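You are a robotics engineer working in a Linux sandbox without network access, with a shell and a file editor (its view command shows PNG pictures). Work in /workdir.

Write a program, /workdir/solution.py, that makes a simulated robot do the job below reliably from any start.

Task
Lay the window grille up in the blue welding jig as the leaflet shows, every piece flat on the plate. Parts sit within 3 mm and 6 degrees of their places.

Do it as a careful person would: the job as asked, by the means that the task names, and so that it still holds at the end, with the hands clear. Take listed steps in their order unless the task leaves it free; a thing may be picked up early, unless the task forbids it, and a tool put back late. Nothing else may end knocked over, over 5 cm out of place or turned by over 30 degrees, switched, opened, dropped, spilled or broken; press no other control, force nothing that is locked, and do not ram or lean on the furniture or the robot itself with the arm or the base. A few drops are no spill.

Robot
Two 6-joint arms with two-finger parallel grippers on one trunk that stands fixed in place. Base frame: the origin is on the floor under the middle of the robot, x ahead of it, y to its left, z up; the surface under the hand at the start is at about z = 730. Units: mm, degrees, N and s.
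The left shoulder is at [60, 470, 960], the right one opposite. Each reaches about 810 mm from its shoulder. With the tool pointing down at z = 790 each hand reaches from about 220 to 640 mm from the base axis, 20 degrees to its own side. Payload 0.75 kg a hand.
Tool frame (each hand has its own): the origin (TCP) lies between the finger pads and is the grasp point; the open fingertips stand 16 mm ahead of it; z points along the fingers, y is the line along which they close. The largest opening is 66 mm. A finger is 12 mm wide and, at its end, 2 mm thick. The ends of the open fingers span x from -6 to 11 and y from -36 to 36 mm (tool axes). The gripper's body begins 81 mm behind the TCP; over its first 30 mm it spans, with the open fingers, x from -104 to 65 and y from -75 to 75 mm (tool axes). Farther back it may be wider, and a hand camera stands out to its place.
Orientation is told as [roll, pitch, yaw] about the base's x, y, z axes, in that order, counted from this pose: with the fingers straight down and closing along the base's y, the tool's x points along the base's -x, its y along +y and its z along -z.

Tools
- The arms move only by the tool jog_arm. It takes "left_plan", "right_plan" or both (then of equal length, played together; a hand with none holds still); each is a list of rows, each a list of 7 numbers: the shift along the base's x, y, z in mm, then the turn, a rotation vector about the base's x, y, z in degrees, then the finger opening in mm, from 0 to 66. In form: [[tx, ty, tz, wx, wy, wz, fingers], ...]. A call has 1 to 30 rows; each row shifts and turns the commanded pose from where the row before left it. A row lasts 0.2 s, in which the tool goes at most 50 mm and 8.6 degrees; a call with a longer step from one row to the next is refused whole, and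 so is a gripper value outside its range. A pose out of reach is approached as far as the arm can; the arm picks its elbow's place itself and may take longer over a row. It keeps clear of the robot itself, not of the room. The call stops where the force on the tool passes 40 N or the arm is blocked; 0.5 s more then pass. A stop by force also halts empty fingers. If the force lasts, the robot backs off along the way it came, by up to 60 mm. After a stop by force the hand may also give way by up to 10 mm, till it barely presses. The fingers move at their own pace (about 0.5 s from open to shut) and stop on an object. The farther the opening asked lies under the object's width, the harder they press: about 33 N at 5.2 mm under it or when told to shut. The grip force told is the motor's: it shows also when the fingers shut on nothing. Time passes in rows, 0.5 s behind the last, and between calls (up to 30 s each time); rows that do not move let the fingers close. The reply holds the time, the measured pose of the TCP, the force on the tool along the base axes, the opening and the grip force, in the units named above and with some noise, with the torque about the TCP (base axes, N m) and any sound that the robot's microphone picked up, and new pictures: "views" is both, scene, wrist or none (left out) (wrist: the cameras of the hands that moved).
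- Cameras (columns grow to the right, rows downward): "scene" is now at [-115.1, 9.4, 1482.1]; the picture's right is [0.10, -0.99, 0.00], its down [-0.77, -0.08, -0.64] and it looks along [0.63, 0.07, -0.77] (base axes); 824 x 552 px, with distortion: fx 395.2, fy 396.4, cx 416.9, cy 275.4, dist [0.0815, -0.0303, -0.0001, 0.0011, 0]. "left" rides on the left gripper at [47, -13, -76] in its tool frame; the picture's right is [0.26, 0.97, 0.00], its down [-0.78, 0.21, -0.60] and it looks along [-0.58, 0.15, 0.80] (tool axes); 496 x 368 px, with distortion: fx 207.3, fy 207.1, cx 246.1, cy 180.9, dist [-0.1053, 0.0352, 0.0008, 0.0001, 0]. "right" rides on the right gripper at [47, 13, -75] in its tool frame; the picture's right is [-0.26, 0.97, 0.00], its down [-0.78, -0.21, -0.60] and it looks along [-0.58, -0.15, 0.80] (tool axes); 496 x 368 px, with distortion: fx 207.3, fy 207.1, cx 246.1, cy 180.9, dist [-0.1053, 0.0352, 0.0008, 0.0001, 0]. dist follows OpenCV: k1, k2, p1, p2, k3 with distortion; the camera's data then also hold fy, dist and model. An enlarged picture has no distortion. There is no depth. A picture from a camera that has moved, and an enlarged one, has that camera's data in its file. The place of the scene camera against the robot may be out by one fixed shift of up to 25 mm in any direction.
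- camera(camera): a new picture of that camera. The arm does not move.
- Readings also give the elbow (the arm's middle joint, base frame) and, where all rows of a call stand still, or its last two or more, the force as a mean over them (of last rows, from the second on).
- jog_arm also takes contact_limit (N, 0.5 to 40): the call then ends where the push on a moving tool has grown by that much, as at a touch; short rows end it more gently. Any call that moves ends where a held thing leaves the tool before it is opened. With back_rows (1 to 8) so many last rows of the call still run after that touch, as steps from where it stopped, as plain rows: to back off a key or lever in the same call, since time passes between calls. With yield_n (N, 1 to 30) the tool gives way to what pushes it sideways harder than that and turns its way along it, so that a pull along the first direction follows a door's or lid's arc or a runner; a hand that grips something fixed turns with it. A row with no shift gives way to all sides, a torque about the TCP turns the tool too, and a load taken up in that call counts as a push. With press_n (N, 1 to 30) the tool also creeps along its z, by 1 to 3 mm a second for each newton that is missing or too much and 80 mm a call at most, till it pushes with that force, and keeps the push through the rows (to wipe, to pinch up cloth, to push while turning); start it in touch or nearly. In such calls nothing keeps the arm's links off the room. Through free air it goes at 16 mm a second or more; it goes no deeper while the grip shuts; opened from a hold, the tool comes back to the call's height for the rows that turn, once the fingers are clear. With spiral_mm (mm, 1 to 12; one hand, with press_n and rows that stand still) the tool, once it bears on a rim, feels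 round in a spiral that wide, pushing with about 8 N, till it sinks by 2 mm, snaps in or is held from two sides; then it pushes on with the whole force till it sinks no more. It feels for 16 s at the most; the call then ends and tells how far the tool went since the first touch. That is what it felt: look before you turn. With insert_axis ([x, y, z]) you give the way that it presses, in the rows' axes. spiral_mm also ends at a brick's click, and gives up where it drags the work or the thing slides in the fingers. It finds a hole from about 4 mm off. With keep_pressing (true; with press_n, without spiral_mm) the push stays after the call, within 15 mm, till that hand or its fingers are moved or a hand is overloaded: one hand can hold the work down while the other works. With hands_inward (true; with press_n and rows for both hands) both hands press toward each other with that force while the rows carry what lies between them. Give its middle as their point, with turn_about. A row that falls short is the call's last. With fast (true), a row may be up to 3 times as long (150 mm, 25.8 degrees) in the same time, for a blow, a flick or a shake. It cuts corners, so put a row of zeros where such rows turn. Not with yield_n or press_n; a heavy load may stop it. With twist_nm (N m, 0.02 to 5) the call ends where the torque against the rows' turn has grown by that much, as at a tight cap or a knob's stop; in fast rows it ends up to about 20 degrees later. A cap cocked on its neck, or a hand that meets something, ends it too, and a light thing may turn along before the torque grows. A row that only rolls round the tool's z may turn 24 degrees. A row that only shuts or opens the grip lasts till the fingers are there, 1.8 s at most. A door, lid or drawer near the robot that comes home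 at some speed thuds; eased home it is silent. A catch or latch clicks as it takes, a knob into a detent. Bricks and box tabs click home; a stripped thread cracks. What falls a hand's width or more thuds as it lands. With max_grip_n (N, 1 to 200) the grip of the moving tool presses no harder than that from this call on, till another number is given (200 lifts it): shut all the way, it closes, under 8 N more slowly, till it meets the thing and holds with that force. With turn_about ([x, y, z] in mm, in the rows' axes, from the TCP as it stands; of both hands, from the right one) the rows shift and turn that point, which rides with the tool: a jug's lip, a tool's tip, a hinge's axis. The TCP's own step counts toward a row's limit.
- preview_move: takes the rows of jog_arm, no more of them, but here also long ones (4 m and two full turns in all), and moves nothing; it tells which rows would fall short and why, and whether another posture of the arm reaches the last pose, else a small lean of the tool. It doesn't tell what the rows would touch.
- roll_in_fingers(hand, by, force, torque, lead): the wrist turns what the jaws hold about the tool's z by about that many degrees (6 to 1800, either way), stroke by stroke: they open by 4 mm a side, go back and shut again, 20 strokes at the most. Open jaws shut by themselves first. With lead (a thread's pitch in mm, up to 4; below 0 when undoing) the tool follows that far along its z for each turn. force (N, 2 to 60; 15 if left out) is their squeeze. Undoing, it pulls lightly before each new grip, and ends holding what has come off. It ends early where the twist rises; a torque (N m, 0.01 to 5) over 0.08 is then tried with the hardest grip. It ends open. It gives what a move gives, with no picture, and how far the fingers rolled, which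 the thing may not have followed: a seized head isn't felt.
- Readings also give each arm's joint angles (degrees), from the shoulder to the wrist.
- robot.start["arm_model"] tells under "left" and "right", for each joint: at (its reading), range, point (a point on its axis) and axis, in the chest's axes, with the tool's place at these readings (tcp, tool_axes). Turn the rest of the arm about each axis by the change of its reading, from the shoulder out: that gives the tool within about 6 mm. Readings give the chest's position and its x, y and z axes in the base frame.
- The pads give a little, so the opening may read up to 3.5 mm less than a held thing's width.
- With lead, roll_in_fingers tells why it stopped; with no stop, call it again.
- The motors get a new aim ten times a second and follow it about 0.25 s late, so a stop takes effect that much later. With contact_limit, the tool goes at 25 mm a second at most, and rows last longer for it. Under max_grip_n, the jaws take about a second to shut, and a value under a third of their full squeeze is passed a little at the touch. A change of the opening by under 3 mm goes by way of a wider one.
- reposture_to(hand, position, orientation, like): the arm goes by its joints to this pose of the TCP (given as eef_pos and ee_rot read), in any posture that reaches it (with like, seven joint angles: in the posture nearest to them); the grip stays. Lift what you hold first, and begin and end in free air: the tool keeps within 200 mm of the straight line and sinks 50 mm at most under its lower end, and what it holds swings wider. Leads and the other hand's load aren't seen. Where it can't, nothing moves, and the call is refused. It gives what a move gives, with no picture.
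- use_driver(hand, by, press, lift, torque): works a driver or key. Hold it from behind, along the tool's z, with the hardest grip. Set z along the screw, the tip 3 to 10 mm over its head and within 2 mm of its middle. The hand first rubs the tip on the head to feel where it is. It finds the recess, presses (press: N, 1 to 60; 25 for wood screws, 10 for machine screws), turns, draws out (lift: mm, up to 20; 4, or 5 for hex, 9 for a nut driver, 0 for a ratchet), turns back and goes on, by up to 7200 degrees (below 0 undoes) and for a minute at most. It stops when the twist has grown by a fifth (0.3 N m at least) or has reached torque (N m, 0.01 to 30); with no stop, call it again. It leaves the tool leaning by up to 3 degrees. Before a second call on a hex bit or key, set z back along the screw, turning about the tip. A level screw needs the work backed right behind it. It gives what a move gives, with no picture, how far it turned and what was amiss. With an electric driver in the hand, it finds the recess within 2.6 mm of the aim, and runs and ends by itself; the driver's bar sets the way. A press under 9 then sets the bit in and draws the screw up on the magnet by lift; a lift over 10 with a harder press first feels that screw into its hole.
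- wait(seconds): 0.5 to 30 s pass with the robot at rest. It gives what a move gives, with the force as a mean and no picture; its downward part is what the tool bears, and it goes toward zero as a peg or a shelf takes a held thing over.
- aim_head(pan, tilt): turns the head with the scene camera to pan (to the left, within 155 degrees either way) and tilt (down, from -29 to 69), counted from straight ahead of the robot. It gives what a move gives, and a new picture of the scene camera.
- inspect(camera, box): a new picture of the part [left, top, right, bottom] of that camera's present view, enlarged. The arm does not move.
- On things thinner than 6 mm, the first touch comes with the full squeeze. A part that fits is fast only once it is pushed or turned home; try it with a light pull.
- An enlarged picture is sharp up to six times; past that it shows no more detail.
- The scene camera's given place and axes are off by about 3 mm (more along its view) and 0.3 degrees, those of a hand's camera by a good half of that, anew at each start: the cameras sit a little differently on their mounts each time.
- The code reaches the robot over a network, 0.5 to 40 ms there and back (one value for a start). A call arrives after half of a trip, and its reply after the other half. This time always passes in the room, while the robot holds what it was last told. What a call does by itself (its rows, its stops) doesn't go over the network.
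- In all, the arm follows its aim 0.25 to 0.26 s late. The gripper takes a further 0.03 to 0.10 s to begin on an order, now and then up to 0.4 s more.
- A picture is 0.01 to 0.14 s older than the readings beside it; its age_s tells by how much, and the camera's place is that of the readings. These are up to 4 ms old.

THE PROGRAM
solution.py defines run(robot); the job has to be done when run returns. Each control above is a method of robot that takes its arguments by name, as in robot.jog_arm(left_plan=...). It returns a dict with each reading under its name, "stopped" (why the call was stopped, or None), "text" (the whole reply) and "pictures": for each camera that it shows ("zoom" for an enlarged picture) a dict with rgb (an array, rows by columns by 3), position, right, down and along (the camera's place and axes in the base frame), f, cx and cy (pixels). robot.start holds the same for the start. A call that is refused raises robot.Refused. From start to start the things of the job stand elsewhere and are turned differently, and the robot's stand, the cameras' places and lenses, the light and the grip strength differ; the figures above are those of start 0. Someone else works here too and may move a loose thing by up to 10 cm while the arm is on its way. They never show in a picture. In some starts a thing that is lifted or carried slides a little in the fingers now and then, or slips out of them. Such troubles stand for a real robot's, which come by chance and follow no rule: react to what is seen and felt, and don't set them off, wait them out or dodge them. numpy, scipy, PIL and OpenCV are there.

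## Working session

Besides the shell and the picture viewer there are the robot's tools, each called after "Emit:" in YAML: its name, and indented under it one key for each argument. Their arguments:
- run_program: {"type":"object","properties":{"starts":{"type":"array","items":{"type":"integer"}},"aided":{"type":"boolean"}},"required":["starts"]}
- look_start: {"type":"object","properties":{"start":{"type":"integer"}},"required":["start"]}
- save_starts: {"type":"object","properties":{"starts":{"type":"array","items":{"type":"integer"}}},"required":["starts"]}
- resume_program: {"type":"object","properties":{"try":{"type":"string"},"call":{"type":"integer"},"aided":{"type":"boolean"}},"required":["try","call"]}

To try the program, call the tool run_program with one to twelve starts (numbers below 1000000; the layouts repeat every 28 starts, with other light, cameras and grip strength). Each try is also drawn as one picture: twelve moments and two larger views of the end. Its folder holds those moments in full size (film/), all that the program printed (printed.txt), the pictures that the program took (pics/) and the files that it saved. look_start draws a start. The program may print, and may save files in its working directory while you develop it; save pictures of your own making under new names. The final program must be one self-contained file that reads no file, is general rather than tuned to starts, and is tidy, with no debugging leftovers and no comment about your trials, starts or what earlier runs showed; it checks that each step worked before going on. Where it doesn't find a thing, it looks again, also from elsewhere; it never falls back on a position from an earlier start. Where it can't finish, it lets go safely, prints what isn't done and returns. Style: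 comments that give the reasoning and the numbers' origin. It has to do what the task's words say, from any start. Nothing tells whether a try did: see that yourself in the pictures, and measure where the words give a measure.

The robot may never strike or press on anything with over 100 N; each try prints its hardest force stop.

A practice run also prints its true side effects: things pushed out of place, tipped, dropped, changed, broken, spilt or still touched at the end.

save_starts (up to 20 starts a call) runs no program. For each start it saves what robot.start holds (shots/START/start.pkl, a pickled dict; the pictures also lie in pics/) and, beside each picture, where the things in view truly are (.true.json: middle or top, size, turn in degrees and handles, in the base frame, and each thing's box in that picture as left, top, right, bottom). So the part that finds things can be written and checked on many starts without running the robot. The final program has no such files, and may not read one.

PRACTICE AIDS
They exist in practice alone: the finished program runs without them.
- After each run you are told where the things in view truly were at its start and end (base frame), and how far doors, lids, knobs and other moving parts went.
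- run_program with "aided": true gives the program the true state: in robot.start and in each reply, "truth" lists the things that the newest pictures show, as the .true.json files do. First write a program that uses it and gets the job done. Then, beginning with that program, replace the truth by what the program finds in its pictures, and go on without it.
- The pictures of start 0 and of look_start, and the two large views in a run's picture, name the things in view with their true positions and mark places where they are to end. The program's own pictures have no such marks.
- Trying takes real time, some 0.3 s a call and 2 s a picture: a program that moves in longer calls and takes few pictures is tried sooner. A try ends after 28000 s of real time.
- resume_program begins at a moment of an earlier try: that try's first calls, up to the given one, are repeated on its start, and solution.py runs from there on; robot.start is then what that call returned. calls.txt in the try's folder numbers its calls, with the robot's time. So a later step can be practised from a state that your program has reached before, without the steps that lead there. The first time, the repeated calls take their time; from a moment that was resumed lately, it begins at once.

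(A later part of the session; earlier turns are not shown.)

```bash
cd /workdir && sed -n 420,770p src/60_job.py
```

```text
        else:
            arm.slide(*tools[1:], pace=3)
        inside = False
        for tries_left in (4, 3, 2, 1, 0):
            jig, local = self.in_hand(arm)
            proud, lack = slot.misfit(np.eye(4), local)[2], gap(local, way[-1])
            inside = proud < slot.depth + 1.5 * inside
            astray = slot.lack(np.eye(4), local) * (kind not in (HOOP, OVAL))      # those stand against the frame
            if inside and norm(astray) < 1 or not tries_left:
                return inside
            if inside:
                lack = np.r_[astray[:2], min(lack[2], 0), 0, 0, 0]
            elif arm.pressing() < 2:
                lack[3:5] = 0                # nothing holds it up: the arm has stuck short
            else:
                # It has sat down on something. Slid over its place, it drops in as it passes. If it is
                # there already, its neighbours stand close and some newtons more will part them.
                across = gap(local, slot.place)[:2] - astray[:2]
                if kind is BAR and proud < 15:
                    across[1] = 0            # its ends are inside the frame, so it sits on a pin
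                tight = norm(across) < 1 and arm.pressing() < 9
                lack = np.r_[astray[:2] + across + 1.5 * unit(across), -4 * tight, 0, 0, lack[5]]
            arm.slide(jig @ nudged(local, lack) @ arm.grasp, pace=2)

    def lay(self, arm, slot, way):
        part = arm.part
        for _ in range(3):
            if self.lead_in(arm, slot, way):
                break
        else:
            raise Trouble("the %s does not go into its place" % part.kind.name)
        self.release(arm, 12 if part.kind.is_tube else 7)
        arm.rise(self.jig[2, 3] + 42)
        self.nudges[slot] = 0
        self.judge(arm, part, slot)

    def judge(self, arm, part, slot):
        """Measures a part that should lie in a slot, with the hand over it."""
        self.parts.remove(part)
        try:
            jig, views = self.look_at_jig(arm, step_aside=part.kind.is_tube)      # the hand hides much of a tube
        finally:
            self.parts.append(part)
        place = jig @ slot.place
        fit = Fit(part.kind.body, place, IN_SLOT, views)
        raised = Fit(part.kind.body, shift(z=5) @ place, spread((3, 3, 5), 3 if part.kind.is_tube else 6), views)
        # Seen from above, height is good to 3 mm; whatever a part can sit on is at least 7 mm high.
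        if raised.support > fit.support + 0.06 and slot.misfit(jig, raised.pose)[2] > 3:
            fit = raised
        part.pose = part.kind.upright(self.jig @ inv(jig) @ fit.pose)
        if fit.support < 0.5:
            raise Trouble("the %s does not show in the jig" % part.kind.name)
        part.sure = part.judged = True
        if slot.holds(self.jig, part):
            part.failures = 0

    def hover(self, part, slot):
        """Takes a hand over a slot, as upright as the reach allows, and gives that arm."""
        over = shift(*carry(self.jig, slot.place[:3, 3] + (0, 0, 40)))
        tools = np.array([over @ turn(z=yaw) @ turn(y=-lean) @ DOWN @ shift(*-TIP) @ shift(z=-back)
                          for lean, back in ((0, 0), (15, 0), (30, 0), (45, 0), (45, 70)) for yaw in range(0, 360, 30)])
        costs = np.array([strain(arm.solve(tools)) + abs(arm.solve(tools) - arm.q).max(1) / 300 for arm in self.arms])
        costs += np.arange(len(tools)) // 12 + part.whim(costs.shape)
        side, best = np.unravel_index(np.argmin(costs), costs.shape)
        arm = self.arms[side]
        self.park(but=arm)
        arm.opening = OPEN
        arm.travel(tools[best], self.safe_z)
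        return arm

    def look_closer(self, part, slot):
        """For a part that only the scene camera has seen in its slot so far."""
        part.failures, part.sure = part.failures + 1, False
        self.judge(self.hover(part, slot), part, slot)

    def nudge(self, part, slot):
        """Sets a part right that lies flat in its slot, but has hopped or been pushed along it."""
        self.nudges[slot] += 1
        part.judged = self.checked = False
        lack = self.jig[:3, :3] @ slot.lack(self.jig, part.pose)
        self.judge(self.shove(part, lack) if part.kind.is_tube else self.push(part, slot, unit(lack)), part, slot)

    def shove(self, part, lack):
        """Slides a tube along the plate, by three quarters of its lack, as that is seen only to a millimetre."""
        ground, level = self.ground(), np.where(GRASPS[part.kind].rolled, np.inf, 0)
        cost, number, tool, arm = min([(*best_pick(arm, part, ground, level), arm) for arm in self.arms],
                                      key=lambda pick: pick[0])
        if not np.isfinite(cost):
            raise Trouble("no hand can get at the %s in the jig" % part.kind.name)
        self.grip(arm, part, number, tool)
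        goal = shift(*0.75 * lack) @ arm.pose
        for _ in range(5):
            if abs(arm.miss(goal)[:3] @ unit(lack)) > 0.6:
                arm.slide(goal, pace=2)
        self.release(arm, 12)
        arm.rise(self.jig[2, 3] + 42)
        return arm

    def push(self, part, slot, way):
        """Pushes a ring from inside with the shut fingertips, 7 mm deep, till it is in its place."""
        arm = self.hover(part, slot)
        place = self.look_at_jig(arm)[0] @ slot.place
        tool = shift(*(place[:3, 3] + (0, 0, 3) - carry(arm.pose, TIP))) @ arm.pose
        # How far the fingers can go till they meet its wall, which is 1.8 mm thick.
        walls = ConvexHull(carry(place, part.kind.shape.points)[:, :2]).equations
        walls, blades = walls[walls[:, :2] @ way[:2] > 0.1], Ground.blades(tool[None], HOOK)[0]
        gaps = -1.8 - walls[:, 2] - blades[blades[:, 2] < place[2, 3] + 11, :2] @ walls[:, :2].T
        room = (gaps / (walls[:, :2] @ way[:2])).min()
        arm.fingers(HOOK)
        arm.sink(tool)
        arm.slide(shift(*(room - 4) * way) @ tool, pace=3)
        arm.slide(shift(*(room + 2 * (part.kind is not SQUARE)) * way) @ tool, pace=2)     # the others meet the frame
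        arm.slide(tool, pace=3)
        arm.rise(self.jig[2, 3] + 42)
        arm.fingers(OPEN)
        return arm

    # ---- One part's next move

    def transfer(self, arm, part, number, tool, slots, jig, keep_free):
        """Takes a part up and lays it in one of the slots, or else puts it down nearer to them."""
        self.pick(arm, part, number, tool)
        if GRASPS[part.kind].plain[number] and not part.on_side and not keep_free:
            cost, slot, way = self.best_way(arm, slots)
            if cost < RELAY + 2:
                self.lay(arm, slot, way)
                return
        self.put_down(arm, slots, jig, keep_free)
        part.failures -= 1
        self.survey()

    def rake(self, arm, part, start, end):
        """Draws a part nearer with the shut fingertips."""
        behind = self.approach(arm, part, start, HOOK)
        arm.sink(behind)
        arm.slide(behind @ inv(start) @ end)
        arm.rise(self.safe_z)
        self.survey()

    def advance(self, parts, jig, keep_free=(), make_room=True):
        """Moves the part that is easiest to get into its slot with the jig there: into the slot, or nearer
        to it. If outlines are to be kept free, it is only put down outside them."""
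        ground, options, kind = self.ground(), [], parts[0].kind
        slots = [slot for slot in self.empty_slots() if slot.kind is kind]
        for arm in self.arms:
            onward = self.onward_costs(arm, kind, [] if keep_free else slots, jig)
            for part in parts:
                # To be set on its edge, a tube must not be held deep.
                later = RELAY + 5 * (GRASPS[kind].depths > 10) if part.on_side else onward
                cost, *grasp = best_pick(arm, part, ground, later + (np.inf if part.on_edge else 0))
                options.append((cost, part, partial(self.transfer, arm, part, *grasp, slots, jig, keep_free)))
                if cost > RELAY + RAKE:
                    cost, *rake = best_rake(arm, part, ground, self.ground(but=part), later)
                    options.append((cost, part, partial(self.rake, arm, part, *rake)))
        cost, part, move = min(options, key=lambda option: option[0] + 3 * option[1].failures)
        if np.isfinite(cost):
            part.failures, part.sure, part.judged, self.checked = part.failures + 1, False, False, False
            move()
            return
        # Its nearest neighbour may be what is in the way.
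        outlines = [footprint(carry(part.pose, kind.shape.points), margin) for margin in (5, 20, 50, 90)]
        near = [other for outline in outlines for other in self.loose_parts()
                if other is not part and meets(outline, other.kind, other.pose)]
        if not (make_room and near):
            raise Trouble("no hand can get at a %s" % kind.name)
        self.advance(near[:1], jig, [*keep_free, outlines[-1], footprint(carry(self.jig, PLATE.points), 20)], False)

    # ---- Moving the jig

    def work_pose(self):
        """Square before the robot, with the far tube's place at x = 515, the most that the arms reach."""
        yaw = 90 * round(heading(self.jig) / 90)
        return shift(515 - (90 if yaw % 180 else 108), np.clip(self.jig[1, 3], -12, 12), self.jig[2, 3]) @ turn(z=yaw)

    def in_the_way(self, goal):
        """The parts that the jig would run into, or come too near for the fingers; and the room it needs."""
        there = carry(goal, PLATE.points)
        swept = np.r_[there, carry(self.jig, PLATE.points)]
        outlines = [footprint(swept, 3), footprint(there, 16)]
        parts = [part for part in self.lying()
                 if not self.on_jig(part) and any(meets(outline, part.kind, part.pose) for outline in outlines)]
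        return parts, [footprint(swept, 12), footprint(there, 26)]

    def block_grasp(self, arm, goal):
        """The tool's pose on the jig, in the jig's frame: astride the nearest block on the arm's side.

        The block is held by its ends and the hand leans outward, which keeps clear of a tube behind it.
        """
        to_side = np.sign(SHOULDERS[arm.side][1])
        places = [self.jig @ place for place in BLOCK_PLACES]
        block = min((place for place in places if abs(place[0, 0]) > 0.7), key=lambda p: p[0, 3] - to_side * p[1, 3])
        block = inv(self.jig) @ block @ turn(z=-90 * to_side * np.sign(block[0, 0]))
        grasps = np.array([block @ shift(-1.5, 0, 1.5 + 5 * np.sin(np.radians(lean))) @ turn(y=-lean) @ DOWN @ shift(*-TIP)
                           for lean in range(22, 46, 2)])
        costs = strain(arm.solve(self.jig @ grasps)) + strain(arm.solve(goal @ grasps)) + 0.15 * np.arange(len(grasps))
        if not np.isfinite(costs.min()):
            raise Trouble("the %s hand does not reach the jig" % arm.side)
        return grasps[np.argmin(costs)]

    def move_jig(self, goal):
        """Both hands slide the jig over the board."""
        grasps, self.checked = {arm: self.block_grasp(arm, goal) for arm in self.arms}, False
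        for arm, grasp in grasps.items():
            arm.opening = 50.0
            arm.travel(shift(z=40) @ self.jig @ grasp, self.safe_z)
            jig = arm.learn(arm.look(), self.jig_body(), self.jig)
            if jig is None:
                raise Trouble("the hand's camera does not show the jig")
            arm.home_in(jig @ grasp, 26)
            arm.sink(jig @ grasp)
            grasps[arm] = inv(self.jig) @ arm.pose
        for arm in self.arms:
            arm.fingers(0)
            if abs(arm.width - 35) > 4:
                raise Trouble("the fingers missed the jig's block")
        # The soft arms fall behind by the jig's drag, so they go on till it is there.
        for _ in range(4):
            way = gap(self.jig, goal)
            if norm(way[:2]) < 4 and abs(way[5]) < 1.5:
                break
            count = int(norm(way[:2]) / 7) + 2
            poses = scattered(self.jig, np.outer(np.arange(1, count + 1) / count, way))
            play({arm: arm.rows(arm.solve(poses @ grasp)) for arm, grasp in grasps.items()})
            was, now = (np.array([carry(pose, TIP) for pose in hands])[:, :2]
                        for hands in ([self.jig @ grasp for grasp in grasps.values()], [arm.pose for arm in grasps]))
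            angle = swing(was[0] - was[1], now[0] - now[1])
            self.jig_is_at(shift(*now.mean(0)) @ turn(z=angle) @ shift(*-was.mean(0)) @ self.jig)
        play({arm: arm.rows(np.tile(arm.q, (3, 1)), afresh=True) for arm in self.arms})        # lets the strain go
        for arm in self.arms:
            arm.fingers(50)
        for arm in self.arms:
            arm.rise(self.safe_z)

    # ---- The whole

    def stands_at(self, goal):
        way = gap(self.jig, goal)
        return norm(way[:2]) < 12 and abs(way[5]) < 4

    def bring_jig(self, goal):
        """One step toward having the jig at a pose. Tells whether it was there already."""
        if self.stands_at(goal):
            return True
        parts, room = self.in_the_way(goal)
        if parts:
            self.advance(parts[:1], goal, room)
        elif not self.checked:
            self.survey()
        else:
            self.move_jig(goal)
            self.survey()
        return False

    def step(self, laying):
        """Does the next thing that is needed, and tells whether none was. After laying, the jig goes back."""
        if self.jig is None:
            self.survey(self.find_bench())
        for arm in self.arms:
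            if not arm.calibrated:
                self.calibrate(arm)
        for part, slot in self.laid().items():
            if laying and not part.judged:
                self.look_closer(part, slot)
                return False
        slots, astray = self.empty_slots(), self.to_nudge()
        if not (laying and (slots or astray)):
            if self.checked:
                return self.bring_jig(self.home)
            self.survey()
        elif self.bring_jig(self.work_pose()):
            if astray:
                self.nudge(*astray[0])
            else:
                self.fill(slots[0].kind)
        return False

    def fill(self, kind):
        """One step toward laying the next part. What lies on the jig and is not that part has to go first."""
        parts = [part for part in self.loose_parts() if part.kind is kind]
        strays = [part for part in self.loose_parts() if self.on_jig(part)]
        if len(strays) > 1 or strays and strays[0] not in parts:
            self.advance([max(strays, key=lambda part: part.pose[2, 3])], self.jig,
                         [footprint(carry(self.jig, PLATE.points), 20)])
        elif parts:
            self.advance(strays or parts, self.jig)
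        else:
            self.search_by_hand(kind)

    def let_go(self, arm):
        """Leaves an arm empty and above everything, whatever it was about."""
        if arm.part is None and arm.opening == 0:
            arm.fingers(min(arm.width + 12, OPEN))
        arm.rise(self.safe_z)
        if arm.astray:
            arm.take_command(shift(z=20) @ arm.reading)
        if arm.part is not None and arm.width < 4:
            # Shut fingers may yet hold a ring's thin wall.
            try:
                self.measure_grasp(arm, [arm.look()], LOOSELY_HELD)
            except Trouble:
                arm.part = None
        if arm.part is not None:
            self.put_down(arm, [], self.jig, [footprint(carry(self.jig, PLATE.points), 20)])

    def work(self):
        """Takes step after step. After trouble it lets go, looks at the bench and goes on from there.

        Clearing the jig's way and relaying a part take a dozen steps at the most, so after 25 steps
        with no part laid there is little hope, and it only tries to put the jig back.
        """
        tidy, most_laid, idle = True, 0, 0
        mishaps = (Trouble, self.robot.Refused, ValueError)        # a fit to a blank picture has no solution
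        while idle < 35:
            try:
                if not tidy and self.jig is not None:
                    for arm in self.arms:
                        self.let_go(arm)
                    self.survey()
                tidy = True
                if self.step(laying=idle < 25):
                    return self.report()
            except mishaps as trouble:
                print("Trouble:", trouble)
                tidy = False
            laid = sum(part.judged for part in self.laid())
            most_laid, idle = max(most_laid, laid), 0 if laid > most_laid else idle + 1
        if self.jig is None:
            return print("Not done: nothing is laid, as the jig was not found.")
        for action in [partial(self.let_go, arm) for arm in self.arms * 2] + [self.park]:
            try:
                action()
            except mishaps as trouble:
                print("Trouble:", trouble)
        self.report()

    def report(self):
        left = ["a %s is not in its place" % slot.kind.name for slot in self.empty_slots()]
        for part, slot in self.laid().items():
            off = norm(slot.lack(self.jig, part.pose))
            left += ["a %s is not checked" % part.kind.name] * (not part.judged)
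            left += ["a %s lies %.1f mm off its place" % (part.kind.name, off)] * int(off > 3)
        left += ["the jig is not back where it stood"] * (not self.stands_at(self.home))
        print("Not done: " + "; ".join(left) if left else "The grille is laid up.")


def run(robot):
    Job(robot).work()
```

```bash
cd /workdir && cat dev/tail.py dev/t12.py dev/t14.py dev/e.sh dev/s.sh; cat src/20_shapes.py
```

```text
# ======== development only ========
import pickle, io, base64, time, traceback, sys
np.set_printoptions(suppress=True,precision=1,linewidth=220,floatmode='fixed',sign=' ')
class D: troubles=0; n=0; t=0; truth={}; f=None; fits=[]; job=None; pic=0; save=True; last=None
def log(*a):
    if D.f is None: D.f=open('dev.txt','w')
    print('[%d %.0fs]'%(D.n,D.t),*a,file=D.f,flush=True)
class Proxy:
    def __init__(s,r): s.r=r; s.start=r.start; s.Refused=r.Refused
    def __getattr__(s,name):
        f=getattr(s.r,name)
        def call(**k):
            r=f(**k); D.n+=1; D.t=r.get('time',D.t); D.last=r
            if r.get('stopped'): log('STOPPED',name,r['stopped'])
            if 'sound' in r or 'thud' in r.get('text',''): log('SOUND',[l for l in r['text'].split('\n') if 'sound' in l or 'thud' in l])
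            if r.get('truth'): D.truth=r['truth']
            return r
        return call
def short(k): return {'long mitred tube':'LONG','short mitred tube':'SHORT','square-cut tube':'BAR','brass square':'SQUARE','round hoop':'HOOP','brass oval':'OVAL'}[k.name]
def where(p): return '%s(%.0f,%.0f,%.0f y%.0f t%.0f)'%(short(p.kind),*p.pose[:3,3],heading(p.pose),tilt(p.pose))
_fit=Fit.__init__
def fit_init(s,*a,**k):
    _fit(s,*a,**k); D.fits.append(s); del D.fits[:-30]
Fit.__init__=fit_init
def snap(label,fit):
    log('   fit',label,'s',np.round(np.array(fit.supports)*100).astype(int),'seen %.0f'%fit.seen,'d',gap(fit.guess,fit.pose),'sd',np.sqrt(np.diag(fit.covariance)),'#%d'%D.pic)
    if not D.save: return
    ims=[]
    for v in fit.views:
        im=v.rgb[:,:,::-1].copy(); k=736/im.shape[0] if im.shape[1]<900 else 1; im=cv2.resize(im,None,fx=k,fy=k,interpolation=cv2.INTER_CUBIC)
        p,t=v.marks(fit.body,fit.pose,2.5)
        if len(p):
            for u in (v.pixels(carry(fit.pose,p))+.5)*k-.5: cv2.circle(im,(int(u[0]*8),int(u[1]*8)),9,(0,0,255),-1,cv2.LINE_AA,3)
        ims.append(im[:736] if len(fit.views)>1 else im)
    cv2.imwrite('f%03d.jpg'%D.pic,np.hstack(ims),[1,85])
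    if KEEP: pickle.dump([dict(rgb=v.rgb,f=v.f,cx=v.centre[0],cy=v.centre[1],pose=v.pose) for v in fit.views]+[fit.guess,fit.doubt,fit.pose],open('f%03d.pkl'%D.pic,'wb'))
    D.pic+=1
def wrap(cls,name,before=None,after=None):
    f=getattr(cls,name)
    def g(s,*a,**k):
        if before: before(s,*a,**k)
        r=f(s,*a,**k)
        if after: after(s,r,*a,**k)
        return r
    setattr(cls,name,g)
class Pk(pickle.Pickler):
    def persistent_id(s,o):
        if isinstance(o,Proxy): return 'robot'
        if isinstance(o,Kind): return 'k%d'%KINDS.index(o)
        if isinstance(o,Slot): return 's%d'%SLOTS.index(o)
        if isinstance(o,type) and o.__name__ in('Job','Arm','Part','Head'): return 'c'+o.__name__
def load(b,robot):
    class U(pickle.Unpickler):
        def persistent_load(s,i): return robot if i=='robot' else KINDS[int(i[1:])] if i[0]=='k' else SLOTS[int(i[1:])] if i[0]=='s' else globals()[i[1:]]
    return U(io.BytesIO(b)).load()
def checkpoint(job,*a,**k):
    with open('ck%d.pkl'%D.n,'wb') as f: Pk(f).dump(job)
    log('checkpoint')
_tr=Trouble.__init__
def tr_init(s,*a):
    _tr(s,*a); log('TROUBLE',*a)
    if D.fits: snap('last',D.fits[-1])
    D.troubles+=1
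    if D.troubles>MAX_TROUBLES: raise KeyboardInterrupt
Trouble.__init__=tr_init
def best_recent(body):
    fs=[]
    for f in D.fits[::-1]:
        if f.body is not body or f.views is not D.fits[-1].views: break
        fs.append(f)
    return fs
_play=play
def play(plans):
    _play(plans)
    with open('lag.txt','a') as f:
        for a in plans: print(D.n,sys._getframe(1).f_code.co_name,a.side,0 if a.part is None else 1,*np.round(np.r_[a.q,joints(a.side,a.command)-a.q,a.slack,D.last[a.side+'_wrist_force']],2),file=f)
wrap(Job,'advance',before=checkpoint)
wrap(Job,'survey',after=lambda j,r,*a:log('survey jig',numbers(j.jig),len(j.parts),' '.join(where(p) for p in j.loose_parts()),'empty',len(j.empty_slots())))
wrap(Job,'calibrate',after=lambda j,r,a:log('calibrated',a.side,a.errors,gap(a.told_mount,a.mount)[:3]))
def pick_before(j,a,p,n,t):
    g=GRASPS[p.kind]; R=g.poses[n]
    log('PICK',a.side,where(p),'roll %.0f lean %.0f w%d open %.0f tip'%(np.degrees(np.arcsin(R[2,1])),np.degrees(np.arctan2(R[2,0],-R[2,2])),g.widths[n],g.openings[n]),carry(R,TIP),'q',a.solve(t))
wrap(Job,'grip',before=pick_before)
def home_before(a,goal,low):
    if a.part is None: snap('before grasp',D.fits[-1])
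    D.goal=goal
wrap(Arm,'home_in',before=home_before)
wrap(Arm,'slide',after=lambda a,r,*g,**k:log('   slide',len(g),'miss',a.miss(g[-1]),'F',np.array(D.last[a.side+'_wrist_force']),'w',a.width) if VERBOSE else None)
wrap(Arm,'travel',after=lambda a,r,g,z:log('   travel miss',a.miss(g)) if VERBOSE else None)
wrap(Arm,'fingers',after=lambda a,r,o:log('   fingers',o,'->',a.width,'grip',D.last[a.side+'_grip_force']))
def mg_after(j,r,a,views,d):
    snap('grasp',max(best_recent(a.part.kind.body),key=worth)); log('   tip in part',carry(a.grasp,TIP),'roll %.1f lean %.1f'%(np.degrees(np.arcsin(a.grasp[2,1])),np.degrees(np.arctan2(a.grasp[2,0],-a.grasp[2,2]))))
wrap(Job,'measure_grasp',after=mg_after)
wrap(Job,"look_at_jig",after=lambda j,r,a,**k:log('   jig: hand s%.2f seen %.0f'%(D.fits[-1].support,D.fits[-1].seen),'arm-world',gap(j.jig,r[0]),'jig',numbers(j.jig)[[0,1,5]]))
def lay_before(j,a,slot,way): D.part=a.part; log('LAY',a.side,short(slot.kind),slot.place[:2,3],'side',unit(way[1,:2,3]-slot.place[:2,3]),'q',a.solve(j.jig@way[0]@a.grasp))
def lay_after(j,r,a,slot,way):
    for f in best_recent(slot.kind.body)[::-1]: snap('laid',f)
    log('RESULT',short(slot.kind),'ok' if slot.holds(j.jig,D.part) else 'BAD',np.array(slot.misfit(j.jig,D.part.pose)),(inv(j.jig)@D.part.pose)[:3,3]-slot.place[:3,3])
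    if not slot.holds(j.jig,D.part) and STOP_ON_BAD: raise KeyboardInterrupt
wrap(Job,'lay',before=lay_before,after=lay_after)
wrap(Job,'look_closer',before=lambda j,p,s:log('CLOSER',where(p)),after=lambda j,r,p,s:(snap('closer',max(best_recent(s.kind.body),key=worth)),log('RESULT closer',short(s.kind),'ok' if s.holds(j.jig,p) else 'BAD',np.array(s.misfit(j.jig,p.pose)))))
def sv_before(j,*a): D.slotfits=[]
def sv_after(j,r,*a): log('   slots',np.round(np.array(D.slotfits)*100).astype(int))
_fi2=Fit.__init__
def fit_init2(s,body,guess,doubt,views,**k):
    _fi2(s,body,guess,doubt,views,**k)
    if doubt is IN_SLOT and len(views)==1: D.slotfits.append(s.support)
Fit.__init__=fit_init2
wrap(Job,'survey',before=sv_before,after=sv_after)
wrap(Job,'in_hand',after=lambda j,r,a:log('   in hand: off',gap(D.way[-1],r[1]),'top %.1f'%(carry(r[1],a.part.kind.shape.points)[:,2].max()-20)))
wrap(Job,'lead_in',before=lambda j,a,s,w:setattr(D,'way',w),after=lambda j,r,*a:log('LEAD',r))
def pd_before(j,a,*r): D.part=a.part; log('PUTTING',a.side,'roll %.0f'%np.degrees(np.arcsin(a.grasp[2,1])))
wrap(Job,'put_down',before=pd_before,after=lambda j,r,*a:log('PUT',where(D.part)))
wrap(Job,'move_jig',before=lambda j,g:(checkpoint(j),log('MOVE JIG',numbers(j.jig),numbers(g))),after=lambda j,r,g:log('moved',numbers(j.jig)))
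wrap(Job,'jig_is_at',after=lambda j,r,p:log('   jig at',numbers(p)) if j.arms[0].opening==0 and j.arms[1].opening==0 else None)
def run(robot):
    rb=Proxy(robot); t0=time.time()
    try:
        if STATE:
            job=load(base64.b64decode(STATE),rb); D.n=FROM; job.__dict__.setdefault('nudges',dict.fromkeys(SLOTS,0)); [p.__dict__.setdefault('judged',p not in job.loose_parts()) for p in job.parts]; [(a.__dict__.setdefault('extra',0),a.__dict__.setdefault('calibrated',True)) for a in job.arms]
        else: job=Job(rb)
        D.job=job
        ENTRY(job)
    except KeyboardInterrupt: print('stopped on bad')
    except Exception: log(traceback.format_exc()); print(traceback.format_exc()[-200:])
    print('calls',D.n,'time %.0f real %.0f'%(D.t,time.time()-t0))
MAX_TROUBLES=16; STATE=None; FROM=0; VERBOSE=True; KEEP=True; STOP_ON_BAD=False
ENTRY=lambda job: job.work()
wrap(Job,'rake',before=lambda j,a,p,s,e:log('PICK RAKE',a.side,where(p),'slant %.0f pull'%tilt(s),gap(s,e)[:2],'tip',carry(inv(p.pose)@s,TIP),'q',a.solve(s)))
wrap(Job,'nudge',before=lambda j,p,s:(checkpoint(j),log('PICK NUDGE',short(p.kind),s.place[:2,3],s.lack(j.jig,p.pose))),after=lambda j,r,p,s:(snap('nudged',max(best_recent(s.kind.body),key=worth)),log('RESULT nudged',short(s.kind),'ok' if s.holds(j.jig,p) else 'BAD',np.array(s.misfit(j.jig,p.pose)),s.lack(j.jig,p.pose))))
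wrap(Job,'hover',after=lambda j,a,p,s:log('   hover',a.side,'tilt %.0f'%tilt(a.pose),a.q))
run='runs/031_start108'
def sv(nums):
    P=stitched([load_pic(run+'/pics/%03d_zoom.png'%n) for n in nums]); return View(P,given_pose(P))
j=load_ck(run+'/ck65.pkl'); j2=load_ck(run+'/ck119.pkl')
ims=[]
for nums in (range(73,79),range(106,112),range(134,140),range(163,169)):
    v=sv(nums); v.pose=j.head.pose
    for p in [p for p in j.parts if p.kind is SQUARE]+[p for p in j2.parts if p.kind is SQUARE and p.pose[0,3]>700]:
        v.cover=j.things(but=p)
        fs=[Fit(p.kind.body,p.pose,spread((1.5,1.5,0.3),(0.1,0.1,1.5)),[v]) for _ in range(3)]
        print(nums,p.pose[:3,3],[round(f.support,2) for f in fs],fs[0].seen)
    ims.append(overlay(v,[(p.kind.body,p.pose,(0,0,255)) for p in j2.parts if p.kind is SQUARE]))
print(ims[0].shape)
h,w=ims[0].shape[:2]
cv2.imwrite('/tmp/a.jpg',np.hstack([ims[2][:,w//2:],ims[3][:,w//2:]]))
import re
ys=[]
for run in sorted(glob.glob('runs/02[5-8]_start*')+glob.glob('runs/031_start*')):
    ck=min(glob.glob(run+'/ck*.pkl'),key=lambda f:int(re.search(r'ck(\d+)',f)[1])); j=load_ck(ck)
    v=survey_view(run); v.pose=j.head.pose
    log=np.log(v.rgb.astype(float)+14); px=np.rint(v.pixels(carry(j.board,RANDOM.uniform(-1,1,(500,3))*(420,190,0)))).astype(int); px=np.clip(px,0,v.size-1)
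    L=log[px[:,1],px[:,0]]; ys.append(np.median(L[:,:2].mean(1)-L[:,2]))
print(np.sort(ys))
#!/bin/bash
# only the bad news of several tries
for d in "$@"; do echo "== $d $(tail -2 $d/printed.txt | tr '\n' ' ' | cut -c1-160) laid $(grep -c 'RESULT.* ok' $d/dev.txt) put $(grep -c '\] PUT ' $d/dev.txt)"; grep -h "TROUBLE\|BAD\|LEAD False\|STOPPED\|SOUND\|Error" $d/dev.txt | sed -E 's/ +/ /g; s/\[ /[/g; s/^\[([0-9]+) [0-9]+s\]/\1/' | cut -c1-120 | tr '\n' ';'; echo; done
#!/bin/bash
# short story of a try
grep -h "TROUBLE\|RESULT\|PICK\|PUT \|LEAD False\|STOPPED\|SOUND\|moved\|Error\|Traceback" $1/dev.txt | sed -E 's/ q \[.*//; s/ open .*//; s/ +/ /g; s/\[ /[/g; s/^\[([0-9]+) [0-9]+s\]/\1/; s/RESULT/=/; s/PICK //' | cut -c1-${2:-110}


# ----------------------------------------------------------------------------------------------
# Shapes. The sizes were measured in enlarged pictures of the parts, the jig and the gripper.
# ----------------------------------------------------------------------------------------------

class Shape:
    """A rigid thing: convex solids that hide what lies behind them, and edges that may show.

    An edge is its two ends and the normals of the two faces that meet in it.
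    """

    def __init__(self, solids, edges=None, creases=True):
        hulls = [ConvexHull(points) for points in solids]
        self.solids = [hull.points[hull.vertices] for hull in hulls]
        self.points = np.concatenate(self.solids)
        self.radius = norm(self.points, axis=1).max()
        faces = [np.unique(hull.equations.round(5), axis=0) for hull in hulls]
        most = max(map(len, faces))
        self.planes = np.array([np.resize(face, (most, 4)) for face in faces])
        if edges is None:
            edges = [[*hull.points[np.delete(hull.simplices[i], k)], *hull.equations[[i, j], :3]]
                     for hull in hulls for i, others in enumerate(hull.neighbors)
                     for k, j in enumerate(others) if i < j]
        edges = np.array(edges, float)
        bend = np.degrees(np.arccos(np.clip((edges[:, 2] * edges[:, 3]).sum(1), -1, 1)))
        self.edges, bend = edges[bend > 1], bend[bend > 1]
        # How surely an edge shows where it is no outline: a chamfer's often does not, a facet's never.
        self.sharp = creases * np.select([bend > 50, bend > 40], [1, 0.35])

    def hides(self, points, eye, margin):
        """Which points (in the shape's own frame) cannot be seen from the eye, or each from its own."""
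        rays = unit(eye - points)
        near = np.flatnonzero(norm(np.cross(points, rays), axis=1) < self.radius + 2)
        hidden = np.zeros(len(points), bool)
        at_point, at_eye = (np.moveaxis(self.planes[..., :3] @ ends.T, -1, 0) + self.planes[..., 3] - margin
                            for ends in (points[near], eye[near] if eye.ndim > 1 else eye[None]))
        cross = at_point / (at_point - at_eye + 1e-12)
        enter = np.where(at_point > 0, np.where(at_eye > 0, 2, cross), 0).max(-1)
        leave = np.where(at_eye > 0, cross, 1).min(-1)
        hidden[near] = (enter < leave).any(-1)
        return hidden


def tube_shape(length, mitred):
    """Along x; a mitred tube has its long side at +y. Its round edges look like chamfers of 1.25 mm."""
    def ends(section):
        reach = np.outer(length / 2 - mitred * (10 - section[:, 1]), [1, 0, 0])
        return section - reach, section + reach

    solids = [np.concatenate(ends(np.r_[corners([0], (-10, 10), (-8.75, 8.75)), corners([0], (-8.75, 8.75), (-10, 10))]))]
    # The bore's edges at the ends keep the outline from being mistaken for them.
    mouths = [[mouth[i - 1], mouth[i], unit(np.array([sign, -mitred, 0])), -unit((mouth[i - 1] + mouth[i]) * [0, 1, 1])]
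              for sign, mouth in zip((-1, 1), ends(np.c_[np.zeros(4), square(8.5)])) for i in range(4)]
    return Shape(solids, np.r_[Shape(solids).edges, mouths])


def ring_shape(outer, inner):
    """A strip 20 mm high between two anticlockwise outlines."""
    up, solids, edges = np.array([0, 0, 1.0]), [], []
    loops = [np.c_[outline, np.zeros(len(outline))] for outline in (outer, inner)]
    for i in range(len(outer)):
        solids.append([loop[k] + up * z for loop in loops for k in (i - 1, i) for z in (-10, 10)])
        for loop, out in zip(loops, (1, -1)):
            before, a, b = loop[i - 2], loop[i - 1], loop[i]
            wall = out * unit(np.cross(b - a, up))
            edges += [[a + up * z, b + up * z, wall, np.sign(z) * up] for z in (-10, 10)]
            edges.append([a - up * 10, a + up * 10, wall, out * unit(np.cross(a - before, up))])
    return Shape(solids, edges)


def ellipse(a, b, count=40):
    angles = np.arange(count) * 2 * np.pi / count
    return np.c_[a * np.cos(angles), b * np.sin(angles)]


def square(half):
    return np.array([[1, 1], [-1, 1], [-1, -1], [1, -1]]) * half


def box_shape(x, y, z):
    return Shape([corners(x, y, z)])


def pin_shape(radius, height):
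    rings = [(1, 0), (1, height - radius), (0.8, height - 0.4 * radius), (0.35, height - 0.06 * radius)]
    return Shape([np.concatenate([np.c_[ellipse(radius * k, radius * k, 10), np.full(10, z)]
                                  for k, z in rings])])


class Kind:
    """A sort of part. Its frame is in its middle, with z up when it lies as it has to."""

    def __init__(self, name, count, shape, width, spins, rolls=(0, 180)):
        self.name, self.count, self.shape, self.width = name, count, shape, width
        self.is_tube = width == 20
        self.is_mitred = self.is_tube and len(spins) == 1
        self.is_round = len(spins) > 4
        self.spins = np.array([turn(z=angle) for angle in spins])
        self.flips = np.array([turn(y=angle) if self.is_mitred else turn(x=angle) for angle in rolls])
        self.body = [(shape, np.eye(4))]

    def upright(self, pose):
        """Of the poses that look the same, the one whose z points up the most."""
        alike = pose @ self.flips
        return alike[np.argmax(alike[:, 2, 2])]


LONG = Kind("long mitred tube", 2, tube_shape(238.3, True), 20, [0])
SHORT = Kind("short mitred tube", 2, tube_shape(197.3, True), 20, [0])
BAR = Kind("square-cut tube", 2, tube_shape(157, False), 20, [0, 180], (0, 90, 180, 270))
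SQUARE = Kind("brass square", 2, ring_shape(square(18.7), square(17)), 38, [0, 90, 180, 270])
HOOP = Kind("round hoop", 4, ring_shape(ellipse(25.85, 25.85), ellipse(24, 24)), 52, range(0, 360, 15))
OVAL = Kind("brass oval", 2, ring_shape(ellipse(38.85, 25.85), ellipse(37, 24)), 52, [0, 180])
KINDS = [LONG, SHORT, BAR, SQUARE, HOOP, OVAL]           # in the order of the leaflet's steps

# The jig's frame is in the middle of the plate's top, with x along its long side. Plate and job
# board are each 12 mm thick; the board's frame is in the middle of its top.
SLAB = 12.0
SIGNS = list(itertools.product((-1, 1), (-1, 1)))
PLATE = Shape([np.r_[corners((-145, 145), (-125, 125), (-SLAB, -1)),
                     corners((-144.2, 144.2), (-124.2, 124.2), [0])]])
BLOCK = Shape([np.r_[corners((-18, 18), (-7, 7), (0, 8)), corners((-14, 14), (-3, 3), [12])]])
STOP_PIN, SQUARE_PIN = pin_shape(2.5, 8.2), pin_shape(2.0, 7.3)
BLOCK_PLACES = ([shift(i * 98.2, j * 107.05) for i, j in SIGNS]
                + [shift(i * 127.4, j * 77.9) @ turn(z=90) for i, j in SIGNS])
JIG = ([(PLATE, np.eye(4))] + [(BLOCK, place) for place in BLOCK_PLACES]
       + [(STOP_PIN, shift(i * x, j * 76.4)) for i, j in SIGNS for x in (23.6, 49.5, 96.75)]
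       + [(SQUARE_PIN, shift(i * 73.1, j * 18.57)) for i, j in SIGNS])
BOARD_HALF = np.array([430.0, 200.0])
BOARD = [(box_shape((-430, 430), (-200, 200), (-SLAB, 0)), np.eye(4))]

# One finger in the tool's frame, with y counted outward from its gripping face: a pointed blade
# on a thick root. Each row is a section: its z, then its span in x and in y.
FINGER_SECTIONS = [(16, -0.7, 9.3, 0, 1.4), (-15, -11.3, 15.5, 2.9, 15), (-38, -18, 19, 5, 20),
                   (-48, -19, 29, 6, 24.5), (-81, -21, 21, 7, 25)]
FINGER_SOLIDS = {side: [np.concatenate([corners((x0, x1), (side * y0, side * y1), [z]) for z, x0, x1, y0, y1 in rows])
                        for rows in (FINGER_SECTIONS[:2], FINGER_SECTIONS[1:3], FINGER_SECTIONS[2:])]
                 for side in (-1, 1)}
FINGERS = {side: Shape(solids) for side, solids in FINGER_SOLIDS.items()}
BLADES = {side: Shape(solids[:1], creases=False) for side, solids in FINGER_SOLIDS.items()}
TIP = np.array([4.3, 0.0, 16.0])                          # midway between the fingertips
# The rest of the hand: the fingers' rail, the bracket at -x, the camera at +x and the wrist.
PALM = Shape([corners((-32, 32), (-75, 75), (-115, -81)), corners((-104, 0), (-28, 28), (-150, -81)),
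              corners((32, 65), (-26, 26), (-100, -68)), corners((-38, 38), (-38, 38), (-235, -115))])
LINK = box_shape((-30, 330), (-38, 38), (-38, 38))


def placed(body, pose):
    """A body (a list of shapes with their poses) moved as a whole."""
    return [(shape, pose @ place) for shape, place in body]


def finger_body(opening, shapes=FINGERS):
    return [(shapes[side], shift(y=side * opening / 2)) for side in (-1, 1)]
```

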